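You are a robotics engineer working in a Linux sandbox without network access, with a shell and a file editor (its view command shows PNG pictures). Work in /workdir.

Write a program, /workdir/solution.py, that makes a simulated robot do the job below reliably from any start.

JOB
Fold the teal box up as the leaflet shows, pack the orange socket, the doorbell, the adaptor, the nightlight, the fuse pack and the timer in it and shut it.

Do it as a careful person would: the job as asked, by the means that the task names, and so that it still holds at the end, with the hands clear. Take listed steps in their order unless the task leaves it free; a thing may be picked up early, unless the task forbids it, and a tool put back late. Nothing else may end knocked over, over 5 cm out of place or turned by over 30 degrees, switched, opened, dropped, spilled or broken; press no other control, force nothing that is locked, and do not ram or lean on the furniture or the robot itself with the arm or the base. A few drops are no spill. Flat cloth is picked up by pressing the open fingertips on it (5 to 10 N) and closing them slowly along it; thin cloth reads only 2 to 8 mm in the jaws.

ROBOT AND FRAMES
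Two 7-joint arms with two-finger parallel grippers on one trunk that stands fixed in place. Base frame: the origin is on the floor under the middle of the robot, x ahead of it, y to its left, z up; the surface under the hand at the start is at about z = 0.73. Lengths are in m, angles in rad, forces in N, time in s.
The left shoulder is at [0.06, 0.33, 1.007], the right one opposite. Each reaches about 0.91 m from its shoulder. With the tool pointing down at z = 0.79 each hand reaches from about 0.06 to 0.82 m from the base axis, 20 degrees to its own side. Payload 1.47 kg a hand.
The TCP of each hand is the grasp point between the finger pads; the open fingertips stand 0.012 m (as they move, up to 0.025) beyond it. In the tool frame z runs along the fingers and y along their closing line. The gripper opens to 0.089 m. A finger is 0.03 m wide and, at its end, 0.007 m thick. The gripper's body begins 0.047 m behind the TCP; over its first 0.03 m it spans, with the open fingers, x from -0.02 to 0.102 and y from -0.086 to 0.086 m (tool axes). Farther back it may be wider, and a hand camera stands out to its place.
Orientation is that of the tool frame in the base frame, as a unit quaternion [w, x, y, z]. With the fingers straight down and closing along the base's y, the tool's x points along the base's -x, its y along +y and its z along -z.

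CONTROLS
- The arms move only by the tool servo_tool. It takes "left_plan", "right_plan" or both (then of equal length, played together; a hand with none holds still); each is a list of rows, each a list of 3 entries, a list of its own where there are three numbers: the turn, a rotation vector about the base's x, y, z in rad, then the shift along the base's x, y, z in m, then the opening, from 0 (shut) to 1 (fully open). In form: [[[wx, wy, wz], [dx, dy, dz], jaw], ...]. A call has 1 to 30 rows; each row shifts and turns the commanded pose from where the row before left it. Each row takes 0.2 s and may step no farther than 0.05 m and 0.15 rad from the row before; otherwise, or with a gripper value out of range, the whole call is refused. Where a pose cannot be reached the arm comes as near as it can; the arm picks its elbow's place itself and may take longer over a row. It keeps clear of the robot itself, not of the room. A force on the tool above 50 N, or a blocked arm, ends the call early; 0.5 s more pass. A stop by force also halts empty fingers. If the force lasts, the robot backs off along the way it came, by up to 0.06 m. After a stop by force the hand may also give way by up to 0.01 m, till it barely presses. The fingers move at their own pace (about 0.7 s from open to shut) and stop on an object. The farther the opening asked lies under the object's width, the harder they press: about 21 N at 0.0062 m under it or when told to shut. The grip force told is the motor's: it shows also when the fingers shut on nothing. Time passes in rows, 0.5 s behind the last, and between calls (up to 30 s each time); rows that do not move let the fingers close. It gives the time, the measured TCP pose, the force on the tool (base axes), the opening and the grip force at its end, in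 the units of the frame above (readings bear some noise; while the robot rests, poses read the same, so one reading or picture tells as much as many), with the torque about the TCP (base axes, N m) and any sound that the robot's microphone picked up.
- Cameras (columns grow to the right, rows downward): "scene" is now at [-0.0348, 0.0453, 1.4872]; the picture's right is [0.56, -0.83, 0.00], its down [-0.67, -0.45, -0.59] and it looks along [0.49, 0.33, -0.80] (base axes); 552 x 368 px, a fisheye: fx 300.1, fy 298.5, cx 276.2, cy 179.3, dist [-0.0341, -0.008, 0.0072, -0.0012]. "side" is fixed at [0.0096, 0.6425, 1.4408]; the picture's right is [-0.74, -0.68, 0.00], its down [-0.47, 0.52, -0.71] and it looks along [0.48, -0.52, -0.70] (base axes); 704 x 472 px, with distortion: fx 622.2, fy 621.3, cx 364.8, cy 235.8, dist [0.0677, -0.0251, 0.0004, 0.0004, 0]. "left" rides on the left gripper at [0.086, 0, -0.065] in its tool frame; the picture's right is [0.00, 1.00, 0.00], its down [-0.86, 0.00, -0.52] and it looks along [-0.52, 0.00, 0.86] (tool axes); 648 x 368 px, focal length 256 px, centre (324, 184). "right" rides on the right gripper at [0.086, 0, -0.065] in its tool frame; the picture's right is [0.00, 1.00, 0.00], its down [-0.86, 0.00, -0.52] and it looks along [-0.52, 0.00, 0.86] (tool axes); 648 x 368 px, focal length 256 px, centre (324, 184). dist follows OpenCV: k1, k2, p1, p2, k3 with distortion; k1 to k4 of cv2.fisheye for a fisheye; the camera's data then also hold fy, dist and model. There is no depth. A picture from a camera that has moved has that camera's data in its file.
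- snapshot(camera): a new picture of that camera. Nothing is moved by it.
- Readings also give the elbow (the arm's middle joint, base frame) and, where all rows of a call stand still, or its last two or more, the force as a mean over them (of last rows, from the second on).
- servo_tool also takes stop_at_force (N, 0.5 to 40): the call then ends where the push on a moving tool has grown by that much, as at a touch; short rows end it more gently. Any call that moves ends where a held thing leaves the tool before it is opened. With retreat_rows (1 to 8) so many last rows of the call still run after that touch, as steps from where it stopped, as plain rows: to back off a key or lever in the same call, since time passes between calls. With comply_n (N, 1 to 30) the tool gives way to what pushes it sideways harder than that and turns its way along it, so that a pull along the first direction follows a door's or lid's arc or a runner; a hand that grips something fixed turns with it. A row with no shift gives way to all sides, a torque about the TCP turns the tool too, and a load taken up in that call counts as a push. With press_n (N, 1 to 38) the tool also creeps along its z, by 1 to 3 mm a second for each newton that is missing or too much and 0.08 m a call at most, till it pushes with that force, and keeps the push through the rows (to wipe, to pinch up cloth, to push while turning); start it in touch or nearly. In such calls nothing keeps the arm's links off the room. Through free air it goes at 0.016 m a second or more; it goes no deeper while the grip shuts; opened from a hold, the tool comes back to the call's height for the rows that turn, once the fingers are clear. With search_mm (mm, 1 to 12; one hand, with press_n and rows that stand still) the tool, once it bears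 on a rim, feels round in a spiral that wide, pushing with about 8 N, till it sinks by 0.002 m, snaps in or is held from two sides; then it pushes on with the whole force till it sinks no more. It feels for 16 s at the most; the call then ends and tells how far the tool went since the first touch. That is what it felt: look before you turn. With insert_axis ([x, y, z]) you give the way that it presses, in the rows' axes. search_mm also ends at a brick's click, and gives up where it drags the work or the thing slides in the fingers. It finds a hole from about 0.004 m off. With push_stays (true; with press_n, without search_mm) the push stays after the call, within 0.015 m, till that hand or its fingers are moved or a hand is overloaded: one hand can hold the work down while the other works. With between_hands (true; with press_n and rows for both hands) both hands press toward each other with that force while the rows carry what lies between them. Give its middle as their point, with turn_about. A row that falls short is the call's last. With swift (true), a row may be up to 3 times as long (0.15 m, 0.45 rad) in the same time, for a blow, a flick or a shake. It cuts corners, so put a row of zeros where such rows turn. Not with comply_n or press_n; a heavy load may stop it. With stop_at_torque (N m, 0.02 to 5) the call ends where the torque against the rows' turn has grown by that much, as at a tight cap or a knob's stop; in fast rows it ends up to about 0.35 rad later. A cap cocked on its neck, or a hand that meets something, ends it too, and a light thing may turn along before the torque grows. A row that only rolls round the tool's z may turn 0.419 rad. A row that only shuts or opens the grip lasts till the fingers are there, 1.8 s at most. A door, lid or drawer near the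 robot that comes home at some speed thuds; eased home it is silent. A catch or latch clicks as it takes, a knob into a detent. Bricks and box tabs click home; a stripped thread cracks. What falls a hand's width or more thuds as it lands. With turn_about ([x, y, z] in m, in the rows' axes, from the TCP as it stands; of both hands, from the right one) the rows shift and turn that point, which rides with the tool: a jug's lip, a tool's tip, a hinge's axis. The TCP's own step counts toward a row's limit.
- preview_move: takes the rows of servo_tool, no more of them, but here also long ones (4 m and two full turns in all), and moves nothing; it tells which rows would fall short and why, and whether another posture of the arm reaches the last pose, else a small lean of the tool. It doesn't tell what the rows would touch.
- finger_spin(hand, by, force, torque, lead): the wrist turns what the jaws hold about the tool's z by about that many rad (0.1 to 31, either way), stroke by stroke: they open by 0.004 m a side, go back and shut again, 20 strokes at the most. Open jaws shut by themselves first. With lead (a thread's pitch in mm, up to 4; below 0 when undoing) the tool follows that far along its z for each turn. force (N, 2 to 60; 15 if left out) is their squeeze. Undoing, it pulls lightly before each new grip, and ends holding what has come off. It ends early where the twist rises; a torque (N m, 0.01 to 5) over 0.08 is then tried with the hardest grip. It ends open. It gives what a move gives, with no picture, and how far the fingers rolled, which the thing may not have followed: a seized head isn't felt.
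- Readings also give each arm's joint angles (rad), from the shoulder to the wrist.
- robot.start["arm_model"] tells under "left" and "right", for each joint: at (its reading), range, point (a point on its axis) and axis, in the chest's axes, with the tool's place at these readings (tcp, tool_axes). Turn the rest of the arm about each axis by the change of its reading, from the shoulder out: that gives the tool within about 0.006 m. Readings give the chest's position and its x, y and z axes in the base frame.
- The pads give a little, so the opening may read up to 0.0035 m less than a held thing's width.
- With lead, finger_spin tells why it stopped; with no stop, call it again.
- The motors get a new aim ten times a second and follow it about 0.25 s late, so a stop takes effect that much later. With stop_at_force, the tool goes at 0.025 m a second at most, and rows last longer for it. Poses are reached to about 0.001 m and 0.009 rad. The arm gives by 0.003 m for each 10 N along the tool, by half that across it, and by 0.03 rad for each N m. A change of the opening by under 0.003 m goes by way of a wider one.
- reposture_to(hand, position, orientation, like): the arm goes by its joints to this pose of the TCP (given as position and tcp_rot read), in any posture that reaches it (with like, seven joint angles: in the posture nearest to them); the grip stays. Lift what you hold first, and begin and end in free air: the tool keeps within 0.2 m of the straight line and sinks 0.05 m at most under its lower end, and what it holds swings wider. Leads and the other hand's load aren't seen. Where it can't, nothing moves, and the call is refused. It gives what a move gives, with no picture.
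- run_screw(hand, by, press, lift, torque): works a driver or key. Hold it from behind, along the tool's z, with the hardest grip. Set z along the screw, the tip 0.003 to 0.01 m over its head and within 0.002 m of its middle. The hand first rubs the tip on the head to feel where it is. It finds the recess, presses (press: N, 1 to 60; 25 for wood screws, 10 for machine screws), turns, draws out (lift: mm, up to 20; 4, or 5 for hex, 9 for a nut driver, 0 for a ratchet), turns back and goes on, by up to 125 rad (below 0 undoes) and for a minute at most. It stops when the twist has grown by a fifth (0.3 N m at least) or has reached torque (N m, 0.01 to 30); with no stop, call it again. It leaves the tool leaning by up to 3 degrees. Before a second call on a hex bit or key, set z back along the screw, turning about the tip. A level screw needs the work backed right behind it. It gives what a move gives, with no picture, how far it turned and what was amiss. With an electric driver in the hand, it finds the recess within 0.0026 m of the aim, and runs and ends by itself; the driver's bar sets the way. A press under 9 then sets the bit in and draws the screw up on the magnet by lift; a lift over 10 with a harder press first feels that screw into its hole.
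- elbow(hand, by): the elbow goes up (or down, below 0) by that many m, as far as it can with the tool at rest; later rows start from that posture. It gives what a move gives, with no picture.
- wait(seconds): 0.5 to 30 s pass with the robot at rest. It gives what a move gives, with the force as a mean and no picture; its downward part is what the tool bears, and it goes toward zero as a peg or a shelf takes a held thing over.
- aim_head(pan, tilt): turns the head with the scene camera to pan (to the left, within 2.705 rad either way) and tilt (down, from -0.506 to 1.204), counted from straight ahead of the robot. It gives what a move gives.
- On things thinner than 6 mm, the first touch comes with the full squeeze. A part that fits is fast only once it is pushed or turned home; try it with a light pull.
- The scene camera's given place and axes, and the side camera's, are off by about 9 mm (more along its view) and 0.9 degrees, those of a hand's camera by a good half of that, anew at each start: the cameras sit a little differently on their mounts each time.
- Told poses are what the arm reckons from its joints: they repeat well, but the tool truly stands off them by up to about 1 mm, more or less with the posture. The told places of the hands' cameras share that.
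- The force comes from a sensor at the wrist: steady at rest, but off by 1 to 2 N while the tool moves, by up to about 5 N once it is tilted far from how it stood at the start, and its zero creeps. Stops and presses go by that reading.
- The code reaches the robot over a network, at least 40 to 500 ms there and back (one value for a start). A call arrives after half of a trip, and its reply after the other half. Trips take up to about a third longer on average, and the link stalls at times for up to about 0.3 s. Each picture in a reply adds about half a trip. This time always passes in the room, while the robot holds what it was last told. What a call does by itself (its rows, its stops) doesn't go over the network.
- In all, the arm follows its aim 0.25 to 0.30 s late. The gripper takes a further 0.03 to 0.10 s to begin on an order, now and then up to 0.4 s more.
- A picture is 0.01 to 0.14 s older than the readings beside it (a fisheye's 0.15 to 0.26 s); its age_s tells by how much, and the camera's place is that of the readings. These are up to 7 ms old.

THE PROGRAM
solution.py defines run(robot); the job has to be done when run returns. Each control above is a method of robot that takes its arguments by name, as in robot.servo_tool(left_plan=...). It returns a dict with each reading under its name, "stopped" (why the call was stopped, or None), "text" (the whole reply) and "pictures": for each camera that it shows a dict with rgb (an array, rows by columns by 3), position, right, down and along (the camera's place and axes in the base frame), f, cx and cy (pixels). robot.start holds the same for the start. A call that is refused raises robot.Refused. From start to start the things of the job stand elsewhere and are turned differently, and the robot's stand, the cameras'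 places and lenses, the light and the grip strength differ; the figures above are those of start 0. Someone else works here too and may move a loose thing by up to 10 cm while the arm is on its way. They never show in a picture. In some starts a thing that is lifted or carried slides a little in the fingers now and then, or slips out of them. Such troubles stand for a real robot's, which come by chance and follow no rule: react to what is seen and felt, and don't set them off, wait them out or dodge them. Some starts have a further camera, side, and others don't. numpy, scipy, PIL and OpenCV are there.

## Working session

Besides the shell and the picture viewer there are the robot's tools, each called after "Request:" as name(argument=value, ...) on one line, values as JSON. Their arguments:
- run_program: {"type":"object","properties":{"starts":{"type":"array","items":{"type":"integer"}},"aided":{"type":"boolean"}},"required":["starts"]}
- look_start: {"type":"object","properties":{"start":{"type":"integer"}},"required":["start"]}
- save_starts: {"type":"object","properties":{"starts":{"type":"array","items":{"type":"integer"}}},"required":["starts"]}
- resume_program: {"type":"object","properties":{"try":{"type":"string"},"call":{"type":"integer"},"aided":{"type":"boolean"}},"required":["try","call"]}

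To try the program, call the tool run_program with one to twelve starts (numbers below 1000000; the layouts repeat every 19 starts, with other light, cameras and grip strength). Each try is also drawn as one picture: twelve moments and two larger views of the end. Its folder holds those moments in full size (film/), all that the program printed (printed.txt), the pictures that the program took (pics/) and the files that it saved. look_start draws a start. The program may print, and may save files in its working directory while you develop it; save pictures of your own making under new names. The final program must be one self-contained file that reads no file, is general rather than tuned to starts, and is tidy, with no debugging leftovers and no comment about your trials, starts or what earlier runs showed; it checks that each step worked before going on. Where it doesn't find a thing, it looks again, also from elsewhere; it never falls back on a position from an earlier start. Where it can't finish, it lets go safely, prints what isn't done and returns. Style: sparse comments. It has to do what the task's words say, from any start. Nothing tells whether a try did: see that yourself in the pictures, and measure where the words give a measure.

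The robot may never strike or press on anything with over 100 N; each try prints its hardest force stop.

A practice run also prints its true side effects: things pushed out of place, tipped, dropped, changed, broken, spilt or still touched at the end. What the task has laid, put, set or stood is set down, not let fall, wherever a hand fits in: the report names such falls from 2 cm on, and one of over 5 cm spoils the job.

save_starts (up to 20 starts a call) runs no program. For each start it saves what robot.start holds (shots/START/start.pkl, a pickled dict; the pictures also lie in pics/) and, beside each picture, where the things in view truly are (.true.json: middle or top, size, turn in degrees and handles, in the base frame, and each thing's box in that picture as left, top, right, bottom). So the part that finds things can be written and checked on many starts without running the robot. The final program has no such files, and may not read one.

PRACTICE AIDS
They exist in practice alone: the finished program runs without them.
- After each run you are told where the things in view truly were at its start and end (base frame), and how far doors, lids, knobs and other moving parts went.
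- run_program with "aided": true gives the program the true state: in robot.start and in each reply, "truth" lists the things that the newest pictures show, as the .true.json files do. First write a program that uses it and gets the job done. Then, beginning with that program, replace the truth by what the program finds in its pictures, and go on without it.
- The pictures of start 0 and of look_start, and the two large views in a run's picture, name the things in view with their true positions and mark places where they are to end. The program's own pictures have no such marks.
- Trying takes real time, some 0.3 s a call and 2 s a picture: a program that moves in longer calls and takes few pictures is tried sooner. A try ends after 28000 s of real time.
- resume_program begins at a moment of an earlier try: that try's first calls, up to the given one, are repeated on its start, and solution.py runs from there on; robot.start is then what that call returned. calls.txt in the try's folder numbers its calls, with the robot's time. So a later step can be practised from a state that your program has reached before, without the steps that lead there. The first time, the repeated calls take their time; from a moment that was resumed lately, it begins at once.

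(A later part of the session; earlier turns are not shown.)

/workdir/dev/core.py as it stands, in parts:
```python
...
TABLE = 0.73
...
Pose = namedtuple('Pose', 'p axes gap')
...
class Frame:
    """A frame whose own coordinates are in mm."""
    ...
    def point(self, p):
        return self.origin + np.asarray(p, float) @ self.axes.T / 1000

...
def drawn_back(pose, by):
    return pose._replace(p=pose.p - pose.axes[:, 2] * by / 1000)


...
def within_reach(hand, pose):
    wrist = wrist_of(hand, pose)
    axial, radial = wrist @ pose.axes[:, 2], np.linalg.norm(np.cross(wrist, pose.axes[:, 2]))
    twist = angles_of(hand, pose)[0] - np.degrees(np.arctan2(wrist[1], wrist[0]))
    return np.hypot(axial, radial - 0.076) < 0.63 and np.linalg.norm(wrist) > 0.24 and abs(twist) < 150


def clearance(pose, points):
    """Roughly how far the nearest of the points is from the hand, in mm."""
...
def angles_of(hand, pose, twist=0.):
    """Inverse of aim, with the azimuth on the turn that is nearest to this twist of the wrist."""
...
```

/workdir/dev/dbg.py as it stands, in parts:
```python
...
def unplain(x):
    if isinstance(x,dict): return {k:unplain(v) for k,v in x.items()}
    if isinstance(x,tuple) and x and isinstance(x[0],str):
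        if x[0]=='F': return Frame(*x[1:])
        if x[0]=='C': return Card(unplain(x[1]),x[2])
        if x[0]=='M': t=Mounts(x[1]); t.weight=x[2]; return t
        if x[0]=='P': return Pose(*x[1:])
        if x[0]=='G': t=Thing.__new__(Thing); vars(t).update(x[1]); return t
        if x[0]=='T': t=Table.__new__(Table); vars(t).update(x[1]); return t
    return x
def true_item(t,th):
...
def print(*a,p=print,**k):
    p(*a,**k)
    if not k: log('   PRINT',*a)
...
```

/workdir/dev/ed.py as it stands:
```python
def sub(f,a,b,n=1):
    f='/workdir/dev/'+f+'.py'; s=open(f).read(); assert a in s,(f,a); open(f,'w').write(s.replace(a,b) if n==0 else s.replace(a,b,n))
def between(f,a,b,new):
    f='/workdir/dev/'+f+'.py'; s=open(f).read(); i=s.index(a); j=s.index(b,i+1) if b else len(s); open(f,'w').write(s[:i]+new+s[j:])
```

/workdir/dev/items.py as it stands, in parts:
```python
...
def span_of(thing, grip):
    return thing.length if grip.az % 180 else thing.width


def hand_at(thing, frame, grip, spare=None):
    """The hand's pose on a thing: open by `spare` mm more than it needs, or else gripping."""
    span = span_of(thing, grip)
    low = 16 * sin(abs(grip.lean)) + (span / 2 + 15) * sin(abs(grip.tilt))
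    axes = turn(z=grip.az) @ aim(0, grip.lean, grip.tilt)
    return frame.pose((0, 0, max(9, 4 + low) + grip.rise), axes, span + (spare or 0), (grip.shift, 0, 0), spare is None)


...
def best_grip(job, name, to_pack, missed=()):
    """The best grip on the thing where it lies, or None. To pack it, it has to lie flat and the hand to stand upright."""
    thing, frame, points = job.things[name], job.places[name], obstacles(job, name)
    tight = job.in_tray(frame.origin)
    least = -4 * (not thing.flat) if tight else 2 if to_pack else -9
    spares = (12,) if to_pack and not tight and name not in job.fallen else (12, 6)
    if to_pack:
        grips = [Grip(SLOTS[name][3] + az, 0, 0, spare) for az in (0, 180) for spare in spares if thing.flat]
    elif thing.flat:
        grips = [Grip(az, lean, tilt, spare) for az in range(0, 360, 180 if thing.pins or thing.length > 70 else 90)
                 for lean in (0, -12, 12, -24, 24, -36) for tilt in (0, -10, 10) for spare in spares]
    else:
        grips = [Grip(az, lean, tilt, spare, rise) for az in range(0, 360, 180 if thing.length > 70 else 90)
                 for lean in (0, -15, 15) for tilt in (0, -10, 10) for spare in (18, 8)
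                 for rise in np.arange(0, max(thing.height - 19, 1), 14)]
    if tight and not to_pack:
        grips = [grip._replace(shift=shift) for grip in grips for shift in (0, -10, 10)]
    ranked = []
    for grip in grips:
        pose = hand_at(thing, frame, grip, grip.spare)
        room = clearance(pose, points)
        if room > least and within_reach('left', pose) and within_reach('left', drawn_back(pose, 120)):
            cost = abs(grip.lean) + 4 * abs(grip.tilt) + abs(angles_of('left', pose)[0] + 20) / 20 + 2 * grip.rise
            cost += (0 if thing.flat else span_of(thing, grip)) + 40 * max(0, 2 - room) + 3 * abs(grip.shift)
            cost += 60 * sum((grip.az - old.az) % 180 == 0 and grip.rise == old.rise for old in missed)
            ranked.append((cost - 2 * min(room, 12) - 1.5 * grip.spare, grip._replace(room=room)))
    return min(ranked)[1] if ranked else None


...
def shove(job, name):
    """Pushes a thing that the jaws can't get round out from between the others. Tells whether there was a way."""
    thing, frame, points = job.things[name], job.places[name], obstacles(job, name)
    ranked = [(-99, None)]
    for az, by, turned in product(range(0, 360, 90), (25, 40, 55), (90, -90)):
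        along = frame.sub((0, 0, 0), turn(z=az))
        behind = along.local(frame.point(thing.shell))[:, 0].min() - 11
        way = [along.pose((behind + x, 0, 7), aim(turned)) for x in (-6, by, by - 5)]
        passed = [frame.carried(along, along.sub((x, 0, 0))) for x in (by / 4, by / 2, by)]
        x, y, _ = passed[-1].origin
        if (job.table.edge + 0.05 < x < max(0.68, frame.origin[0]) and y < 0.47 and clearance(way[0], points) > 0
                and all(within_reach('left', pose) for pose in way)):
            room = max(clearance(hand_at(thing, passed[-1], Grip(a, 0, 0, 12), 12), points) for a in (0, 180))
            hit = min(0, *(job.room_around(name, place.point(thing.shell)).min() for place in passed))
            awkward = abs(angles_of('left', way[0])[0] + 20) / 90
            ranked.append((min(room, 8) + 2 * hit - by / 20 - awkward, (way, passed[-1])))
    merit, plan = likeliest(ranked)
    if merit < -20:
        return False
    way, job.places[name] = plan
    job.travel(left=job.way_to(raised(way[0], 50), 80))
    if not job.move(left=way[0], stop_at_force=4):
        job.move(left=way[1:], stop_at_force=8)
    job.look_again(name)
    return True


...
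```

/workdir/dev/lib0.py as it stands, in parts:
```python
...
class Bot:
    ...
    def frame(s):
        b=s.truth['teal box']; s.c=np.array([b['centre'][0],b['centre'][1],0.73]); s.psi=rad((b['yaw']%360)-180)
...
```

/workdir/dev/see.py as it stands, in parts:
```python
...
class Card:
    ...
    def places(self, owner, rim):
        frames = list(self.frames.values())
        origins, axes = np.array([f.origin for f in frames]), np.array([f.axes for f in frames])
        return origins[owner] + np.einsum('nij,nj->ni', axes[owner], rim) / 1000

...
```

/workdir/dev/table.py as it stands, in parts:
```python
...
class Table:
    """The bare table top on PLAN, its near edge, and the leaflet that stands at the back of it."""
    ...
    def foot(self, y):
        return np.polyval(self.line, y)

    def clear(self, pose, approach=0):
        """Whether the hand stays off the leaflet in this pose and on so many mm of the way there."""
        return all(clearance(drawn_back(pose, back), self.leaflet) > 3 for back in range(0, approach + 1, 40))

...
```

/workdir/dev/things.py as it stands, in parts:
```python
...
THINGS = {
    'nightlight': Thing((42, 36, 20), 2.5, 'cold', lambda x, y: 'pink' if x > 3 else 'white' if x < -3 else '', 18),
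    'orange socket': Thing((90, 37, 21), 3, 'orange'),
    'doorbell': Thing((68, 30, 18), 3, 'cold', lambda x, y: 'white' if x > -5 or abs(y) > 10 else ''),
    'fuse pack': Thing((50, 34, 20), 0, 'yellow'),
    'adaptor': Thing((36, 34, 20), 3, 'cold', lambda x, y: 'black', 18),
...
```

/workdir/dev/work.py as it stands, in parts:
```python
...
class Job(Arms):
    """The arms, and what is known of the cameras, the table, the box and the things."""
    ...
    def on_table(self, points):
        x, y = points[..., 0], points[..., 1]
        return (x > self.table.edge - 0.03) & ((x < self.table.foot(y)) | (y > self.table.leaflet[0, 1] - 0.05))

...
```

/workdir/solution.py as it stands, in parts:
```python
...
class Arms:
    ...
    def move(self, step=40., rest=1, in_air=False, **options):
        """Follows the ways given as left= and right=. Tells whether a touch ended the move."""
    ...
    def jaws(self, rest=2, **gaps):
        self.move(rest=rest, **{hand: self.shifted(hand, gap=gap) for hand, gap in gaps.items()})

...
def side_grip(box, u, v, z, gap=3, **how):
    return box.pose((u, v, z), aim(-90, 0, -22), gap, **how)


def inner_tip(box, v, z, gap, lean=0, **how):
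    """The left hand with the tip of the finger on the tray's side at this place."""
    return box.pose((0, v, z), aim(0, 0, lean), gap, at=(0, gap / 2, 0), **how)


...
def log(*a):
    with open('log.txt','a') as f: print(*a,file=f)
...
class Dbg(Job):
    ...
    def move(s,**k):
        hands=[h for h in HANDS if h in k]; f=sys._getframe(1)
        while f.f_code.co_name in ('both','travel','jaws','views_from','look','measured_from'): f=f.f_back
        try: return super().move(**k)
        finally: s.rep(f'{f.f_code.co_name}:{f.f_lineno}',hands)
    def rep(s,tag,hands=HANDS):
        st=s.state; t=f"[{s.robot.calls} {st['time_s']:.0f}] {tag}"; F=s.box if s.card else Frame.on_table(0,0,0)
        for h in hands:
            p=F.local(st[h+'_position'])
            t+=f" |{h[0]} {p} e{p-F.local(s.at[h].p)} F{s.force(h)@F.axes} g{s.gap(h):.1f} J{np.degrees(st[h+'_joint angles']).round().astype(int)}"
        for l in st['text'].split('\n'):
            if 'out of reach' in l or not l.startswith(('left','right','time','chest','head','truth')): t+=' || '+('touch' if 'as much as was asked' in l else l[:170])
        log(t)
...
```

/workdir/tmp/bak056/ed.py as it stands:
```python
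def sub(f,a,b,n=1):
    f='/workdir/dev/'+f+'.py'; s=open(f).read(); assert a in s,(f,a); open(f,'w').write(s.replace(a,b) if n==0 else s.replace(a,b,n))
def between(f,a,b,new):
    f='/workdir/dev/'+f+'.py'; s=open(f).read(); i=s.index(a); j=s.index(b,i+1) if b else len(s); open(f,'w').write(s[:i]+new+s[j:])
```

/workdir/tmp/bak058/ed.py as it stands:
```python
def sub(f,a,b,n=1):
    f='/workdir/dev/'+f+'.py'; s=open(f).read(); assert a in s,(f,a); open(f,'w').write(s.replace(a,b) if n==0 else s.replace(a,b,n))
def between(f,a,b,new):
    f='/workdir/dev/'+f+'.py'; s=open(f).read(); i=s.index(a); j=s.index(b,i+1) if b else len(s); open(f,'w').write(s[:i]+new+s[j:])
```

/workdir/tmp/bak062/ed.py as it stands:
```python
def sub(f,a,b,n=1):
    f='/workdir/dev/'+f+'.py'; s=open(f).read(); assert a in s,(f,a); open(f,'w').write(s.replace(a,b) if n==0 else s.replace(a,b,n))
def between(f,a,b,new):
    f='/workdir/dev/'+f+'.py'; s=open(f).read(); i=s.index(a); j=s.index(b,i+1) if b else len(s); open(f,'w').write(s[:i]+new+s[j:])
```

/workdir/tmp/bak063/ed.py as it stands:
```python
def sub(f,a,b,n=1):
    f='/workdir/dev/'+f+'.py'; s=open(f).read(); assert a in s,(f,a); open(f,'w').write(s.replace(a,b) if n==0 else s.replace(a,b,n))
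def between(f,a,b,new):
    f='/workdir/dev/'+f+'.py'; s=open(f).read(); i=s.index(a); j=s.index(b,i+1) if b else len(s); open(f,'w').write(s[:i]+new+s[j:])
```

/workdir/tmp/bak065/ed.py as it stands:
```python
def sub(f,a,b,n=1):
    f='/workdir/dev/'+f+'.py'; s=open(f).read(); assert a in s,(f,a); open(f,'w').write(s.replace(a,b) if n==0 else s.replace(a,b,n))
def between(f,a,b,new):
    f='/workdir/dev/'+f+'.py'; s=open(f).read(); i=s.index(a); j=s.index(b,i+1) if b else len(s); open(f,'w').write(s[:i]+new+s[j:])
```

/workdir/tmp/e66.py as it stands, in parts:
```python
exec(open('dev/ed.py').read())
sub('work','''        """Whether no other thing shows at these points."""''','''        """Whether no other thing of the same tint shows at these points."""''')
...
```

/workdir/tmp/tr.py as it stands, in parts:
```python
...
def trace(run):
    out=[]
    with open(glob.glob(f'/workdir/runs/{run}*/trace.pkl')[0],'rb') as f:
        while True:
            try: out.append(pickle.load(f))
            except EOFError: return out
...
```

```bash
cd /workdir && cat > tmp/e1.py <<'EOF'
exec(open('dev/ed.py').read())
sub('items','''    if tight and not to_pack:
        grips = [grip._replace(shift=shift) for grip in grips for shift in (0, -10, 10)]
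    ranked = []
    for grip in grips:
        pose = hand_at(thing, frame, grip, grip.spare)
        room = clearance(pose, points)
        if room > least and within_reach('left', pose) and within_reach('left', drawn_back(pose, 120)):
''','''    grips = [grip for grip in grips if not (grip.tilt and thing.flat and span_of(thing, grip) > 50)]
    if not to_pack and (tight or frame.origin[0] > job.table.foot(frame.origin[1]) - 0.06):
        grips = [grip._replace(shift=shift) for grip in grips for shift in (0, -10, 10)]
    ranked = []
    for grip in grips:
        pose = hand_at(thing, frame, grip, grip.spare)
        room = clearance(pose, points)
        if (room > least and within_reach('left', pose) and within_reach('left', drawn_back(pose, 120))
                and job.table.clear(pose, 120)):
''')
sub('items','''                and all(within_reach('left', pose) for pose in way)):''','''                and all(within_reach('left', pose) and job.table.clear(pose, 80) for pose in way)):''')
sub('dbg','''if x[0]=='T': t=Table.__new__(Table); vars(t).update(x[1]); return t''','''if x[0]=='T':
            t=Table.__new__(Table); vars(t).update(x[1]); t.leaflet=Frame.on_table(*t.leaflet[0,:2],-np.degrees(np.arctan(t.line[0]))).point(TENT); return t''')
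EOF
python3 tmp/e1.py; cat > tmp/t70.py <<'EOF'
import pickle,glob,time,sys
src=''.join(open(f'dev/{n}.py').read() for n in 'core see things table work items fold main dbg'.split())
exec(src)
def load(f):
    d=unplain(pickle.load(open(f,'rb'))); j=Job.__new__(Job); vars(j).update(d); return j
if __name__=='__main__':
  for f in sorted(glob.glob('runs/06[45]*/state1.pkl')):
    j=load(f); out=[]; t0=time.time()
    for n,p in j.places.items():
        g=best_grip(j,n,False); gp=best_grip(j,n,True)
        if g is None or g.room<2 or p.origin[0]>j.table.foot(p.origin[1])-.1: out.append(f"{n[:3]} {p.origin[0]*1000:.0f},{p.origin[1]*1000:.0f} {'P' if gp else '-'} "+(str(tuple(round(float(x)) for x in g)) if g else 'NONE'))
    print(f[5:17],f'{time.time()-t0:.1f}s',' | '.join(out))
EOF
python3 tmp/t70.py
```

```text
064_start118 0.3s ada 747,206 - (180, -12, 0, 12, 0, 0, 11)
064_start119 0.2s 
064_start120 0.3s 
064_start121 0.3s doo 643,293 P (270, 0, 0, 12, 0, 0, 48)
064_start122 0.3s nig 715,185 - (0, 12, 0, 12, 0, 0, 17) | doo 590,110 - (180, 0, 0, 12, 0, 0, 14) | tim 538,345 P (0, 0, 0, 12, 0, 0, 18)
064_start123 0.2s 
064_start124 0.2s 
064_start125 0.3s 
064_start126 0.2s 
064_start127 0.4s nig 549,255 P (180, 0, 0, 12, 0, 0, 42) | ada 484,168 P (0, 0, 0, 12, 0, 0, 42) | tim 572,60 P (0, 0, 0, 12, 0, 0, 10)
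064_start128 0.3s ada 564,125 P (180, 0, 0, 12, 0, 0, 19) | tim 651,188 P (180, 0, 0, 12, 0, 0, 31)
064_start129 0.3s nig 507,169 P (180, 0, 0, 12, 0, 0, 23) | tim 624,211 - (0, 12, 0, 12, 0, 0, 18)
065_start130 0.3s doo 556,164 - (180, 0, 0, 12, 0, 0, 8) | fus 503,289 P (180, 0, 0, 12, 0, 0, 41) | ada 642,238 P (180, 0, 0, 12, 0, 0, 26)
065_start131 0.3s nig 581,-53 P (180, 0, 0, 12, 0, 0, 12)
065_start132 0.3s nig 659,228 P (180, 0, 0, 12, 0, 0, 31)
065_start133 0.3s fus 615,217 P (0, 0, 0, 12, 0, 0, 21) | ada 504,373 P (180, 0, 0, 12, 0, 0, 52) | tim 515,251 P (0, 0, 0, 12, 0, 0, 41)
065_start134 0.4s nig 615,288 P (180, 0, 0, 12, 0, 0, 60) | doo 584,172 P (0, 0, 0, 12, 0, 0, 27)
065_start135 0.2s nig 712,-45 - (180, -24, 0, 12, 0, 0, 29) | ada 722,126 P (0, 0, 0, 12, 0, 0, 55)
065_start136 0.3s fus 643,146 P (90, 0, 0, 12, 0, 0, 23) | tim 638,-35 P (180, 0, 0, 12, 0, 0, 6)
065_start137 0.3s ada 747,205 - (0, 12, 0, 12, 0, 0, 41)
065_start138 0.3s 
065_start139 0.3s 
065_start140 0.2s doo 641,293 P (270, 0, 0, 12, 0, 0, 49)
065_start141 0.4s nig 712,185 - (0, 12, 0, 12, 0, 0, 18) | doo 588,110 - (180, 0, 0, 12, 0, 0, 15) | tim 535,346 P (0, 0, 0, 12, 0, 0, 18)
```

```bash
cd /workdir && cat > tmp/t71.py <<'EOF'
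exec(open('tmp/t70.py').read().split("if __name__")[0])
j=load('runs/065_start141/state1.pkl')
tr=[]; f=open('runs/065_start141/trace.pkl','rb')
try:
    while 1: tr.append(pickle.load(f))
except EOFError: pass
for c,k,kw,r in tr:
    if c in (20,22,23,30,37):
        w,x,y,z=r['left_tcp_rot']; p=Pose(np.array(r['left_position']),Rotation.from_quat([x,y,z,w]).as_matrix(),47.6)
        print(c,p.p*1000,angles_of('left',p),clearance(p,j.table.leaflet))
rng=np.random.default_rng(0); res=[]
for f in sorted(glob.glob('runs/06[45]*/state1.pkl'))[:19]:
    j=load(f)
    for k in range(25):
        n=str(rng.choice(list(THINGS))); y=rng.uniform(-.05,.3); d=rng.uniform(.0,.08)
        fr=Frame.on_table(j.table.foot(y)-d,y,rng.uniform(0,360)); sh=fr.point(THINGS[n].shell)
        gap=np.linalg.norm(sh[:,None,:2]-j.table.leaflet[j.table.leaflet[:,2]<TABLE+.001][:,:2],axis=2).min()*1000
        if gap<6 or fr.origin[0]>.78: continue
        old=j.places; j.places={n:fr}; g=best_grip(j,n,False); j.places=old
        res.append((gap,g is not None))
        if g is None: print(f[5:17],n,fr.origin[:2]*1000,round(fr.yaw),round(gap),round(j.table.leaflet[0,1]*1000))
res=np.array(res)
for a,b in ((6,12),(12,20),(20,35),(35,200)): m=(res[:,0]>=a)&(res[:,0]<b); print(a,b,m.sum(),res[m,1].mean())
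EOF
time python3 tmp/t71.py
```

```text
20 [714.1 187.1 803.4] [-51.6  -0.    0. ] -21.543271527173303
22 [713.7 186.  786.4] [-52.9  -0.3   0.3] -23.947113171290695
23 [713.3 186.7 781.8] [-52.9  -0.4   0.1] -22.87584835320054
30 [713.8 187.  766.7] [-52.6  -0.3   0.3] -24.256755820082773
37 [714.5 186.8 763.4] [-52.6  -0.2   0.4] -21.051833542326477
065_start135 nightlight [716.  -47.2] 54 46 -20
6 12 23 1.0
12 20 35 1.0
20 35 56 1.0
35 200 228 0.9956140350877193
real	0m27.581s
user	0m27.633s
sys	0m0.050s
```

```bash
cd /workdir && grep -n -A16 'def travel' tmp/bak065/work.py; diff tmp/bak065/table.py dev/table.py
```

```text
22:    def travel(self, **ways):
23-        """Bends the ways round the leaflet."""
24-        def drawn_in(pose):
25-            while clearance(pose, self.table.leaflet) < 3:
26-                pose = pose._replace(p=pose.p - (0.004, 0, 0))
27-            return pose
28-        hand_full = any(hand in self.held for hand in ways)
29-        if self.table:
30-            ways = {hand: [drawn_in(pose) for pose in way[:-1]] + way[-1:]
31-                    for hand, way in self.spread(ways, 22 if hand_full else 36).items()}
32-        super().travel(**ways)
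33-
34-    def views_from(self, **ways):
35-        self.travel(**ways)
36-        return [self.view(hand) for hand in ways]
37-
38-    def survey(self):
4a5,8
> # The front leaf and the open left end of the leaflet, counted from its left foot.
> TENT = np.array([(0.42 * z, -y, z) for y in range(0, 470, 10) for z in range(0, 280, 10)]
>                 + [(x, 0, z) for z in range(0, 270, 10) for x in np.arange(0.42 * z + 10, 228 - 0.42 * z, 10)])
> 
25,26c29
<         across, up = np.mgrid[left:left - 0.47:-0.01, 0:0.28:0.01].reshape(2, -1)
<         self.leaflet = np.stack([self.foot(across) + 0.42 * up, across, TABLE + up], 1)
---
>         self.leaflet = Frame.on_table(self.foot(left), left, -np.degrees(np.arctan(self.line[0]))).point(TENT)
29a33,40
> 
>     def clear(self, pose, approach=0):
>         """Whether the hand stays off the leaflet in this pose and on so many mm of the way there."""
>         return all(clearance(drawn_back(pose, back), self.leaflet) > 3 for back in range(0, approach + 1, 40))
> 
>     def setback(self, pose):
>         """How far toward the robot the pose has to be moved to be off the leaflet."""
>         return next(by for by in range(0, 1000, 4) if self.clear(drawn_in(pose, by)))
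```

```bash
cd /workdir && W=175 dev/lg 065_start140 '^\[(13[0-9]|14[0-9]|15[0-9]|16[0-4]) |fit 1[36]' | sed 's/ |r .*g\([0-9.]*\)/ rg\1/' | cut -c1-170; echo; for r in runs/06[45]*; do echo -n "$r "; grep -E 'roll_front|fold_front' $r/log.txt | sed -n '/roll_front/h;/fold_front/{x;p;x;p;q}' | sed 's/ J\[[^]]*\]//g' | grep -o '|l .* g[0-9.]*' | sed 's/.* g/g/' | tr '\n' ' '; grep -E 'fold_front' $r/log.txt | grep -c click; done
```

```text
## runs/065_start140
   fit 130 [446.7   2.3] 1.4 sup((258), 286) 1s  ls=81 lfe=76 lbe=97 rs=83 rfe=77 rbe=97
[133 306] roll_front:1524 |l [ -0.3 207.5  84.1] e[-0.3  0.8  1.1] F[-0.1  0.   0.5] g0.0 rg40.0
[134 308] roll_front:1526 |l [  0.2 205.8  24. ] e[ 0.2 -1.  -0. ] F[ 0.1  0.1 -0.1] g0.0 rg40.0
[135 310] roll_front:1527 rg2.9
[136 312] roll_front:1530 rg2.9
[137 313] roll_front:1531 |l [ -0.4 187.7  24.1] e[-0.4  1.6 -0.6] F[-0.9  5.  -0.3] g0.0
[138 316] roll_front:1532 |l [  0.5 160.7  70.9] e[ 0.5 -0.4 -1. ] F[-0.   2.9 -0.9] g0.0 rg3.6
[139 319] roll_front:1537 |l [  0.5  73.4 103.8] e[ 0.5  0.1 -0.1] F[0.6 3.  1. ] g0.0
[140 321] roll_front:1538 |l [ 1.1 36.4 81.6] e[ 1.1 -1.3  1.4] F[0.  2.1 4.2] g0.0
[141 324] roll_front:1539 |l [ 1.1 63.3 80.5] e[ 1.1 -2.5  1.5] F[ 0.9 -0.5  3.7] g55.9
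[142 325] roll_front:1540 |l [ 1.4 64.4 68.1] e[ 1.4 -2.6  1.5] F[ 0.6 -0.5  3.5] g55.9
[143 326] roll_front:1541 |l [ 2.  58.3 60. ] e[ 2.  -2.7  3.9] F[ 1.1 -0.8  6. ] g38.7
[144 328] roll_front:1542 |l [ 0.9 61.8 33. ] e[ 0.9 -3.2  1.5] F[ 0.2 -1.8  3.4] g32.0
[145 330] roll_front:1543 |l [ 0.5 64.7 33.2] e[ 0.5 -0.8  0.2] F[-0.1  0.7  3.6] g20.3
[146 332] roll_front:1545 |l [ 0.1 66.9 32.9] e[ 0.1  0.4 -1.1] F[-0.3  3.5  1.3] g9.1
[147 334] roll_front:1545 |l [ 0.1 67.6 34. ] e[ 0.1  0.1 -1. ] F[-0.   3.  -0.6] g9.1
[148 335] roll_front:1545 |l [ 0.3 68.2 34.7] e[ 0.3 -0.3 -1.3] F[-0.3  2.3 -1.5] g9.1
[149 337] roll_front:1545 |l [-0.2 68.6 35.7] e[-0.2 -0.9 -1.2] F[ 0.   2.  -2.7] g9.1
[150 340] fold_front:1563 |l [ 0.6 68.9 46.4] e[ 0.6 -0.9 -0.4] F[0.2 0.7 0.1] g10.4
[151 343] fold_front:1564 |l [ 2.6 68.8 39.5] e[ 2.6 -1.   6.7] F[-2.1  3.5 12.5] g10.4
[152 346] fold_front:1565 |l [ 2.5 69.  39.9] e[ 2.5 -0.8  7.1] F[ 1.5 -2.   0.6] g17.9
[153 350] fold_front:1563 |l [ 0.1 68.9 46.1] e[ 0.1 -0.9 -0.7] F[-1.7  0.4  0.1] g12.7
[154 352] fold_front:1564 |l [ 1.3 67.8 42.9] e[ 1.3 -2.  10.1] F[-8.3  5.6 20.8] g12.7
[155 354] fold_front:1565 |l [ 1.1 68.  43.3] e[ 1.1 -1.8 10.5] F[ 1.3 -1.8  1.3] g18.7
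[156 358] fold_front:1563 |l [-0.3 69.2 46.3] e[-0.3 -0.6 -0.5] F[-1.6  1.3  0.4] g10.9
[157 361] fold_front:1564 |l [ 1.7 68.2 42.5] e[ 1.7 -1.6  9.7] F[-7.   5.7 20.1] g10.4
[158 362] fold_front:1565 |l [ 1.2 68.5 32.5] e[ 1.2 -1.3 -0.3] F[ 1.4 -2.   0.2] g17.9
[159 364] fold_front:1566 |l [ 0.5 69.3 32.6] e[ 0.5 -0.5 -0.2] F[0.2 0.2 0.7] g40.3 rg40.0
[160 365] fold_front:1567 |l [ 0.7 69.2 92.9] e[ 0.7 -0.6  0.1] F[-0.3  0.1 -0.1] g41.1 rg40.0
[162 370] front_locked:1576 |l [  0.9  99.3 141.7] e[ 0.9 -0.7 -0.3] F[ 0.3 -0.   0.2] g88.9 rg88.9
   fit 164 [447.   38.5] 3.6 sup((490), 516) 2s  fw=53 wt=60 iw=50 ls=84 lfe=76 lbe=79 rs=84 rfe=76 rbe=96

runs/064_start118 g9.2 g9.6 1
runs/064_start119 g9.1 g9.6 1
runs/064_start120 g9.2 g9.7 1
runs/064_start121 g9.2 g9.7 1
runs/064_start122 g9.2 g9.5 1
runs/064_start123 g9.5 g9.5 1
runs/064_start124 g9.2 g9.6 1
runs/064_start125 g9.2 g9.5 1
runs/064_start126 g9.7 g9.7 1
runs/064_start127 g9.6 g9.6 1
runs/064_start128 0
runs/064_start129 g9.6 g9.6 1
runs/065_start130 g9.3 g9.6 1
runs/065_start131 g9.6 g9.6 1
runs/065_start132 g9.6 g9.6 1
runs/065_start133 g9.6 g9.6 1
runs/065_start134 g9.6 g9.6 1
runs/065_start135 g9.3 g9.6 1
runs/065_start136 g9.2 g9.6 1
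runs/065_start137 g9.7 g9.7 1
runs/065_start138 g9.1 g9.5 1
runs/065_start139 g9.2 g9.5 1
runs/065_start140 g9.1 g10.4 0
runs/065_start141 0
```

```bash
cd /workdir && for r in 065_start138 065_start139 065_start135 062_start104; do W=260 dev/lg $r 'roll_front|fold_front' | tail -n +13 | sed 's/ |r .*g\([0-9.]*\)/ rg\1/' | cut -c1-170; echo; done; python3 - <<'EOF'
import pickle
f=open('runs/065_start140/trace.pkl','rb')
try:
    while 1:
        c,k,kw,r=pickle.load(f)
        if c in (151,152): print(c,kw,r['text'][:900])
except EOFError: pass
EOF
```

```text
[219 508] roll_front:1542 |l [ 0.1 63.1 32.9] e[ 0.1 -1.9  1.4] F[ 0.6 -2.9  0.4] g32.3
[220 510] roll_front:1543 |l [-0.2 65.7 33.5] e[-0.2  0.2  0.5] F[-0.2  1.2  1.6] g22.0
[221 512] roll_front:1545 |l [-0.2 67.  33.9] e[-0.2  0.5 -0.1] F[-0.2  2.5 -0.6] g16.3
[222 514] roll_front:1545 |l [-0.2 68.3 34.5] e[-0.2  0.8 -0.5] F[-0.7  2.4 -1.7] g14.4
[223 516] roll_front:1545 |l [-0.4 69.7 34.6] e[-0.4  1.2 -1.4] F[-0.6  3.  -1.7] g9.1
[224 517] roll_front:1545 |l [ 0.1 70.3 35.7] e[ 0.1  0.8 -1.2] F[-1.3  2.6 -3.3] g9.1
[225 521] fold_front:1563 |l [-0.2 70.1 47.1] e[-0.2  0.3  0.3] F[-0.8  2.8 -0.1] g9.5
[226 524] fold_front:1564 |l [ 1.8 70.  38.8] e[1.8 0.2 6. ] F[-1.7  4.7  9.7] g9.5 || heard: click, click
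[227 527] fold_front:1565 |l [ 1.6 70.8 38.7] e[1.6 1.  5.9] F[-0.2  0.6 -0.1] g17.9
[228 529] fold_front:1566 |l [ 1.6 70.7 38.7] e[1.6 0.9 5.9] F[-0.1  0.5  0. ] g39.9 rg39.9
[229 531] fold_front:1567 |l [ 0.2 70.1 93.5] e[0.2 0.3 0.7] F[-0.5  0.5 -0.4] g39.9 rg39.9
[230 533] fold_front:1569 |l [-0.3 70.4 85.9] e[-0.3 -0.1 -0.4] F[-0.4  0.5  0.2] g0.0
[231 535] fold_front:1570 |l [ 0.4 69.9 76.7] e[0. 0. 0.] F[-1.1  0.5  2.1] g0.0 || touch

[218 509] roll_front:1542 |l [ 1.4 62.2 34.1] e[ 1.4 -2.8  2.6] F[ 0.3 -2.3  3.4] g32.5
[219 512] roll_front:1543 |l [ 1.2 65.3 34. ] e[ 1.2 -0.2  1. ] F[ 1.7 -0.6  2.5] g20.8
[220 514] roll_front:1545 |l [ 1.2 66.8 34. ] e[1.2 0.3 0. ] F[0.1 0.9 2.1] g14.7
[221 517] roll_front:1545 |l [ 0.8 68.4 34.3] e[ 0.8  0.9 -0.7] F[ 0.7  2.2 -0.7] g9.5
[222 518] roll_front:1545 |l [ 1.  68.8 35.5] e[ 1.   0.3 -0.5] F[ 0.1  2.4 -1.9] g9.2
[223 520] roll_front:1545 |l [ 0.8 69.5 35.9] e[ 0.8 -0.  -1. ] F[ 0.4  1.2 -2.4] g9.2
[224 524] fold_front:1563 |l [ 0.9 69.6 46.5] e[ 0.9 -0.2 -0.3] F[-0.1  1.2  0. ] g9.5
[225 527] fold_front:1564 |l [ 2.6 69.5 37.9] e[ 2.6 -0.3  5.1] F[0.2 3.  8.3] g9.5 || heard: click, click
[226 530] fold_front:1565 |l [ 2.1 70.  37.8] e[2.1 0.2 5. ] F[ 0.1  0.1 -0.2] g18.0
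[227 532] fold_front:1566 |l [ 2.1 70.  37.8] e[2.1 0.2 5. ] F[ 0.1 -0.1 -0.1] g40.0 rg40.0
[228 534] fold_front:1567 |l [ 0.6 69.5 92.7] e[ 0.6 -0.3 -0.1] F[ 0.3 -0.1  0. ] g40.0 rg40.0
[229 536] fold_front:1569 |l [ 0.5 71.  86.2] e[ 0.5  0.5 -0.1] F[ 0.1  0.1 -0.3] g0.0
[230 538] fold_front:1570 |l [ 2.7 67.4 76.2] e[0. 0. 0.] F[-1.   0.6  2.6] g0.0 || touch

[225 443] roll_front:1542 |l [-0.2 62.1 33.2] e[-0.2 -2.9  1.7] F[-0.1 -1.5  3.4] g32.0
[226 445] roll_front:1543 |l [-0.4 68.  32.9] e[-0.4  2.5 -0.1] F[0.4 2.4 1.9] g9.3
[227 446] roll_front:1545 |l [-0.4 68.1 32.9] e[-0.4  1.6 -1.1] F[-0.9  2.7  2.5] g9.3
[228 448] roll_front:1545 |l [-0.5 68.6 33.6] e[-0.5  1.1 -1.4] F[-0.6  2.9  0.2] g9.3
[229 449] roll_front:1545 |l [-0.7 69.1 34.1] e[-0.7  0.6 -1.9] F[-0.3  2.1 -0.8] g9.3
[230 451] roll_front:1545 |l [-0.5 70.1 35.5] e[-0.5  0.6 -1.4] F[-0.1  0.4 -2.2] g9.3
[231 454] fold_front:1563 |l [-0.3 69.9 46.2] e[-0.3  0.1 -0.6] F[0.  0.1 0.2] g9.6
[232 457] fold_front:1564 |l [ 1.2 69.5 42.4] e[ 1.2 -0.3  9.6] F[-6.   3.9 18.8] g9.6 || heard: click, click
[233 459] fold_front:1565 |l [ 1.  69.9 42.8] e[ 1.   0.1 10. ] F[0.  0.1 0.3] g17.6
[234 461] fold_front:1566 |l [ 1.  69.9 42.8] e[ 1.   0.1 10. ] F[-0.1  0.2  0.5] g39.7 rg40.0
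[235 462] fold_front:1567 |l [ 0.  70.6 92.6] e[ 0.   0.8 -0.2] F[-0.5  0.5  0. ] g39.7 rg40.0
[236 464] fold_front:1569 |l [-0.5 70.7 85.8] e[-0.5  0.2 -0.5] F[0.1 0.1 0.4] g0.0
[237 466] fold_front:1570 |l [ 1.4 68.4 76.9] e[0. 0. 0.] F[-0.6  1.2  3.3] g0.0 || touch

[146 370] roll_front:1473 |l [ 0.7 62.3 33.2] e[ 0.7 -2.7  1.7] F[-0.2 -1.8  3.1] g32.1
[147 372] roll_front:1474 |l [ 0.7 66.  33.2] e[0.7 0.5 0.2] F[-1.5  0.4  3. ] g17.7
[148 374] roll_front:1476 |l [ 0.6 67.  33.8] e[ 0.6  0.5 -0.2] F[-1.   0.9  0.7] g15.3
[149 375] roll_front:1476 |l [ 0.2 68.1 34.2] e[ 0.2  0.6 -0.8] F[-0.8  2.6 -0.2] g9.3
[150 377] roll_front:1476 |l [ 0.1 68.9 35.1] e[ 0.1  0.4 -0.9] F[-0.7  1.8 -2. ] g9.3
[151 379] roll_front:1476 |l [ 0.2 69.6 35.6] e[ 0.2  0.1 -1.3] F[-1.2  0.5 -2.8] g9.3
[152 383] fold_front:1494 |l [ 0.2 69.5 47. ] e[ 0.2 -0.3  0.2] F[-0.6 -0.9  0.1] g10.5
[153 386] fold_front:1495 |l [ 2.7 69.  39.8] e[ 2.7 -0.8  7. ] F[-3.8  2.7 14.6] g10.5
[154 388] fold_front:1496 |l [ 2.  69.6 40.1] e[ 2.  -0.2  7.3] F[-0.5 -0.4  0.1] g17.7
[155 392] fold_front:1494 |l [ 0.7 69.8 46.2] e[ 0.7  0.  -0.6] F[-0.8 -0.4 -0.5] g9.6
[156 395] fold_front:1495 |l [ 1.9 69.  43.5] e[ 1.9 -0.8 10.7] F[-7.7  5.1 22.9] g9.6 || heard: click, click
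[157 398] fold_front:1496 |l [ 1.5 69.8 44. ] e[ 1.5  0.  11.2] F[-0.7 -0.6 -0.2] g17.7
[158 400] fold_front:1497 |l [ 1.5 69.8 44. ] e[ 1.5  0.  11.2] F[-0.5 -0.4 -0.3] g39.6 rg39.9
[159 402] fold_front:1498 |l [ 0.7 69.7 92.8] e[ 0.7 -0.1 -0. ] F[-0.2 -0.6 -0.2] g39.6 rg39.9
[160 404] fold_front:1500 |l [ 0.7 70.3 86.2] e[ 0.7 -0.2 -0.1] F[-0.5 -0.4  0. ] g0.0
[161 406] fold_front:1501 |l [ 1.7 68.7 76.7] e[0. 0. 0.] F[-0.3  0.2  1.5] g0.0 || touch

151 {'left_plan': [[[0.0, 0.0, 0.0], [0.0, 0.0, -0.0020000000000000018], 0.08445945945945946], [[0.0, 0.0, 0.0], [0.0, 0.0, -0.0020000000000000018], 0.08445945945945946], [[0.0, 0.0, 0.0], [0.0, 0.0, -0.0020000000000000018], 0.08445945945945946], [[0.0, 0.0, 0.0], [0.0, 0.0, -0.0020000000000000018], 0.08445945945945946], [[0.0, 0.0, 0.0], [0.0, 0.0, -0.0020000000000000018], 0.08445945945945946], [[0.0, 0.0, 0.0], [0.0, 0.0, -0.0020000000000000018], 0.08445945945945946], [[0.0, 0.0, 0.0], [0.0, 0.0, -0.0020000000000000018], 0.08445945945945946], [[0.0, 0.0, 0.0], [0.0, 0.0, 0.0], 0.08445945945945946], [[0.0, 0.0, 0.0], [0.0, 0.0, 0.0], 0.08445945945945946], [[0.0, 0.0, 0.0], [0.0, 0.0, 0.0], 0.08445945945945946]]} time_s: 343.1
left_position: [0.4477, 0.0711, 0.7695]
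left_tcp_rot: [0.002, 1.0, 0.011, 0.003]
left_ft_force: [-2.2, 3.4, 12.5]
left_mean force: [-2.72, 3.79, 13.27]
left_torque: [0.06, 0.06, 0.03]
left_finger_gap: 0.0104
left_gripper_force: 8.8
left_joint angles: [0.358, 0.337, 0.227, 2.262, -0.143, 0.55, 0.714]
left_elbow: [0.192, 0.2681, 1.2669]
right_position: [0.5388, -0.0276, 0.7772]
right_tcp_rot: [-0.131, 0.702, -0.687, -0.135]
right_ft_force: [1.9, -1.8, -2.3]
right_mean force: [1.8, -1.77, -2.21]
right_torque: [-0.24, 0.03, -0.01]
right_finger_gap: 0.0029
right_gripper_force: 24.7
right_joint angles: [0.534, 0.52, -0.051, 1.974, 0.695, 0.585, 1.468]
right_elbow: [0.2259, -0.235, 1.235]
left joints allow a turn about the tool's z of: [4.363, -3.142]
chest position: [-0.0001, -0.0, 1.007]
chest axes: [[1.0, 0.0, 0.0002], [0.0, 1.0, 0.0], [-0.0002, 0.0, 1.0]]
head pan, tilt: [0.67
152 {'left_plan': [[[0.0, 0.0, 0.0], [0.0, 0.0, 0.0], 0.20270270270270271], [[0.0, 0.0, 0.0], [0.0, 0.0, 0.0], 0.20270270270270271], [[0.0, 0.0, 0.0], [0.0, 0.0, 0.0], 0.20270270270270271]]} time_s: 345.5
left_position: [0.4476, 0.0713, 0.7699]
left_tcp_rot: [0.002, 1.0, 0.011, 0.004]
left_ft_force: [1.5, -2.0, 0.6]
left_mean force: [0.62, -1.19, 0.67]
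left_torque: [-0.05, 0.05, 0.0]
left_finger_gap: 0.0179
left_gripper_force: 0.9
left_joint angles: [0.358, 0.335, 0.225, 2.265, -0.145, 0.548, 0.716]
left_elbow: [0.1909, 0.2679, 1.2668]
right_position: [0.5381, -0.0258, 0.7777]
right_tcp_rot: [-0.133, 0.701, -0.687, -0.139]
right_ft_force: [-0.8, 2.6, -0.2]
right_mean force: [0.03, 1.55, -0.42]
right_torque: [-0.02, 0.11, -0.08]
right_finger_gap: 0.0031
right_gripper_force: 25.1
right_joint angles: [0.531, 0.518, -0.044, 1.974, 0.703, 0.586, 1.463]
right_elbow: [0.226, -0.236, 1.235]
left joints allow a turn about the tool's z of: [4.363, -3.142]
chest position: [-0.0, -0.0, 1.007]
chest axes: [[1.0, 0.0, 0.0], [0.0, 1.0, 0.0], [0.0, 0.0, 1.0]]
head pan, tilt: [0.672, 0.663]
```

```bash
cd /workdir; sed -n 1,75p dev/see.py
```

```text
def sample(image, uv):
    flat = uv.reshape(-1, 2).astype(np.float32)
    rows = np.resize(flat, (len(flat) // 1024 + 1, 1024, 2))
    values = cv2.remap(image, rows, None, cv2.INTER_LINEAR)
    return values.reshape(-1)[:len(flat)].reshape(uv.shape[:-1])


def unit(v):
    return v / (np.linalg.norm(v, axis=-1, keepdims=True) + 1e-12)


def disc(size):
    return cv2.getStructuringElement(cv2.MORPH_ELLIPSE, (size, size))


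class Mounts:
    """Corrections to the told places of both hand cameras, in mm and degrees, and the weight they have so far.
    Each camera has a shift and a turn on its hand, and a smaller one that comes from the arm."""

    def __init__(self, values=(0,) * 24):
        spread = np.array([(6, 6, 10), (0.6,) * 3, (0.7,) * 3, (0.15,) * 3] * 2)
        self.values, self.weight = np.array(values, float), np.diag(1 / spread.ravel())


class View:
    """A hand camera's picture."""

    def __init__(self, hand, picture, corrections):
        self.hand, self.f, self.centre = hand, picture['f'], np.array([picture['cx'], picture['cy']]) - 0.5
        self.told = Frame(picture['position'], np.stack([picture[k] for k in ('right', 'down', 'along')], 1))
        self.remount(corrections)
        self.rgb = cv2.GaussianBlur(picture['rgb'].astype(np.float32), (0, 0), 0.6)
        r, g, b = cv2.split(self.rgb)
        self.green = g - r
        self.teal = np.minimum(g - r, 2 * (1.25 * g - b)) / (g + r + 12)
        dark = (self.rgb.max(2) < 62) & (self.teal < 0.08)
        thick = cv2.morphologyEx(dark.astype(np.uint8), cv2.MORPH_OPEN, disc(9))
        self.clear = cv2.erode(1 - thick, disc(9), borderValue=0).astype(np.float32)

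    def remount(self, corrections):
        shift, angles, arm_shift, arm_angles = corrections.reshape(2, 4, 3)[HANDS.index(self.hand)]
        told = Frame(self.told.origin + arm_shift / 1000, turn(*arm_angles) @ self.told.axes)
        self.eye = told.sub(shift, turn(*angles))

    def pixels(self, points):
        p = self.eye.local(points)
        return self.centre + self.f * p[..., :2] / np.maximum(p[..., 2:], 1)

    @cached_property
    def colours(self):
        """A map for each colour, above 0 where it shows, judged against the table top nearby."""
        r, g, b = cv2.split(self.rgb)
        hue = (g - b) / np.maximum(r - b, 1)
        brown = (r - b) / (r + b + 20) * (hue > 0.15) * (hue < 0.52)
        usual = np.median(self.rgb[brown > 0.22], 0) if np.sum(brown > 0.22) > 2000 else (165., 102., 66.)
        woody = (brown > 0.4 * (usual[0] - usual[2]) / (usual[0] + usual[2] + 20)) & (r - b > 35)
        wood = np.where(woody[..., None], self.rgb, usual)[4::8, 4::8].astype(np.uint8)
        r0, g0, b0 = cv2.split(cv2.resize(cv2.medianBlur(wood, 25).astype(np.float32), r.shape[::-1]))
        warm = (r + g - 2 * b) / (r + g + b + 90) * (r0 + g0 + b0 + 90) / (r0 + g0 - 2 * b0)
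        red = (r - g) / (r + g + 16)
        rosy = np.minimum.reduce([2 * (0.15 - hue), (r - g - 40) / 60, 2 * (g / (r + 1) - 0.42)])
        cold = np.maximum(np.minimum(0.5 - warm, 4 * (0.08 - self.teal)), rosy)
        blue = np.minimum(b - r - 25, b - 1.2 * g) / 100
        dull = np.minimum.reduce([cold, 4 * (0.125 - red), -blue])
        vivid = np.minimum((r - g) / (r0 - g0), (r - b) / (r0 - b0))
        orange = np.minimum.reduce([vivid - np.interp(r / r0, [1.15, 1.45], [1.22, 0.85]), r / r0 - 0.9, 3 * (0.56 - hue)])
        glaring = np.minimum.reduce([(r - 246) / 20, (r - b - 125) / 100, 3 * (0.62 - hue)])
        yellow = np.minimum.reduce([3 * (hue - 0.57), (r - b - 42) / 50, red * 10 + 0.4])
        pale = np.minimum.reduce([(r - 232) / 40, 5 * (0.095 - red), np.maximum(r - b - 42, -2) / 50])
        maps = dict(cold=cold, blue=blue, orange=np.minimum(np.maximum(orange, glaring), 3 * hue),
                    yellow=np.maximum(yellow, pale),
                    pink=np.minimum.reduce([cold, 5 * (red + 1.5 * (b - g) / (r + g + 16) - 0.07), r / r0 - 0.8]),
                    white=np.minimum.reduce([dull, g / g0 - 1.45]),
```

```bash
cd /workdir && cat > tmp/x1.py <<'EOF'
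def run(robot):
    job=Dbg(robot); box=job.box; job.clicks=0
    job.at={'left':inner_tip(box,63,12,13,grip=True),'right':side_grip(box,91.5,-22,25,grip=True)}
    job.rep('start')
    def astride(z, gap):
        return inner_tip(job.box, 65.3, z, 9)._replace(gap=gap)
    squeeze=7.5
    job.move(left=[astride(12, 18)] * 3 + [astride(22, 18), astride(22, 13), astride(22, squeeze)], step=8, rest=4)
    job.move(left=astride(22,0),rest=3)
    job.move(left=astride(24,0),rest=3)
    job.move(left=astride(22,squeeze),rest=4)
    job.move(left=astride(8, squeeze), step=2, rest=3)
    job.jaws(left=18)
    log('clicks',job.clicks)
EOF
dev/mk from=065_start140:9 && cat tmp/x1.py >> solution.py
```

```text
runs/065_start140 call 130
```

Request:
resume_program(try="065_start140", call=149)

```text
start 140: the program ran to its end; ended at 350 s after 6 calls; force stops 0; side effects: pk box left side is still touched; picture: runs/066_start140/film.png
truly, at the start (base frame, m): teal box middle [0.486, -0.064, 0.731], turned -167.0 degrees; orange socket middle [0.312, 0.352, 0.74], turned -70.0 degrees; teal box inside top [0.486, -0.066, 0.733], turned -167.0 degrees; doorbell middle [0.642, 0.293, 0.74], turned -94.0 degrees; adaptor middle [0.452, 0.156, 0.74], turned 91.0 degrees; nightlight middle [0.577, 0.422, 0.74], turned -6.0 degrees; fuse pack middle [0.498, 0.322, 0.74], turned -10.0 degrees; timer middle [0.527, 0.201, 0.74], turned -22.0 degrees; teal box front wall middle [0.463, 0.032, 0.731], turned to -0.0 degrees (shut 90.0, open 0.0); teal box right side middle [0.372, -0.091, 0.731], turned to 0.0 degrees (shut 90.0, open 0.0); teal box back wall middle [0.508, -0.16, 0.731], turned to -0.0 degrees (shut 90.0, open 0.0); teal box wall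 top middle [0.457, 0.059, 0.731], turned to -0.0 degrees (shut 90.0, open 0.0); teal box right front ear middle [0.35, 0.007, 0.731], turned to -0.0 degrees (shut 90.0, open 0.0); teal box left side middle [0.599, -0.038, 0.731], turned to 0.0 degrees (shut 90.0, open 0.0); teal box right back ear middle [0.395, -0.186, 0.731], turned to 0.0 degrees (shut 90.0, open 0.0); teal box inner wall middle [0.45, 0.086, 0.731], turned to -0.0 degrees (shut 90.0, open 0.0)
truly, at the end (base frame, m): teal box middle [0.446, 0.001, 0.732], turned -179.0 degrees; orange socket middle [0.312, 0.352, 0.74], turned -70.0 degrees; teal box inside top [0.446, -0.001, 0.734], turned -179.0 degrees; doorbell middle [0.642, 0.293, 0.74], turned -94.0 degrees; adaptor middle [0.572, 0.267, 0.74], turned 45.0 degrees; nightlight middle [0.577, 0.422, 0.74], turned -6.0 degrees; fuse pack middle [0.498, 0.322, 0.74], turned -10.0 degrees; timer middle [0.406, 0.275, 0.74], turned -90.0 degrees; teal box inner wall middle [0.445, 0.068, 0.758], turned to 97.8 degrees (shut 90.0, open 0.0); teal box front wall middle [0.445, 0.075, 0.757], turned to 89.5 degrees (shut 90.0, open 0.0); teal box wall top middle [0.445, 0.072, 0.782], turned to 81.3 degrees (shut 90.0, open 0.0); teal box left side middle [0.538, 0.003, 0.757], turned to 90.0 degrees (shut 90.0, open 0.0); teal box left back ear middle [0.512, -0.065, 0.757], turned to 96.7 degrees (shut 90.0, open 0.0); teal box left front ear middle [0.507, 0.073, 0.757], turned to 89.6 degrees (shut 90.0, open 0.0); teal box right side middle [0.354, -0.001, 0.757], turned to 88.8 degrees (shut 90.0, open 0.0); teal box back wall middle [0.448, -0.098, 0.732], turned to -0.1 degrees (shut 90.0, open 0.0)
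truly, parts that move: teal box front wall turns from 90 (shut) to 0 (open) degrees: -0 at the start, -0 to 90.6 on the way, 89.5 at the end; teal box right side turns from 90 (shut) to 0 (open) degrees: 0 at the start, 0 to 138 on the way, 88.8 at the end; teal box back wall turns from 90 (shut) to 0 (open) degrees: -0 at the start, -0.3 to 0.7 on the way, -0.1 at the end; teal box wall top turns from 90 (shut) to 0 (open) degrees: -0 at the start, -0 to 97.4 on the way, 81.3 at the end; teal box right front ear turns from 90 (shut) to 0 (open) degrees: -0 at the start, -5 to 146.7 on the way, 89.6 at the end; teal box left side turns from 90 (shut) to 0 (open) degrees: 0 at the start, 0 to 135.5 on the way, 90 at the end; teal box right back ear turns from 90 (shut) to 0 (open) degrees: 0 at the start, -5.1 to 161.3 on the way, 96.7 at the end; teal box inner wall turns from 90 (shut) to 0 (open) degrees: -0 at the start, -0 to 109.6 on the way, 97.8 at the end
```

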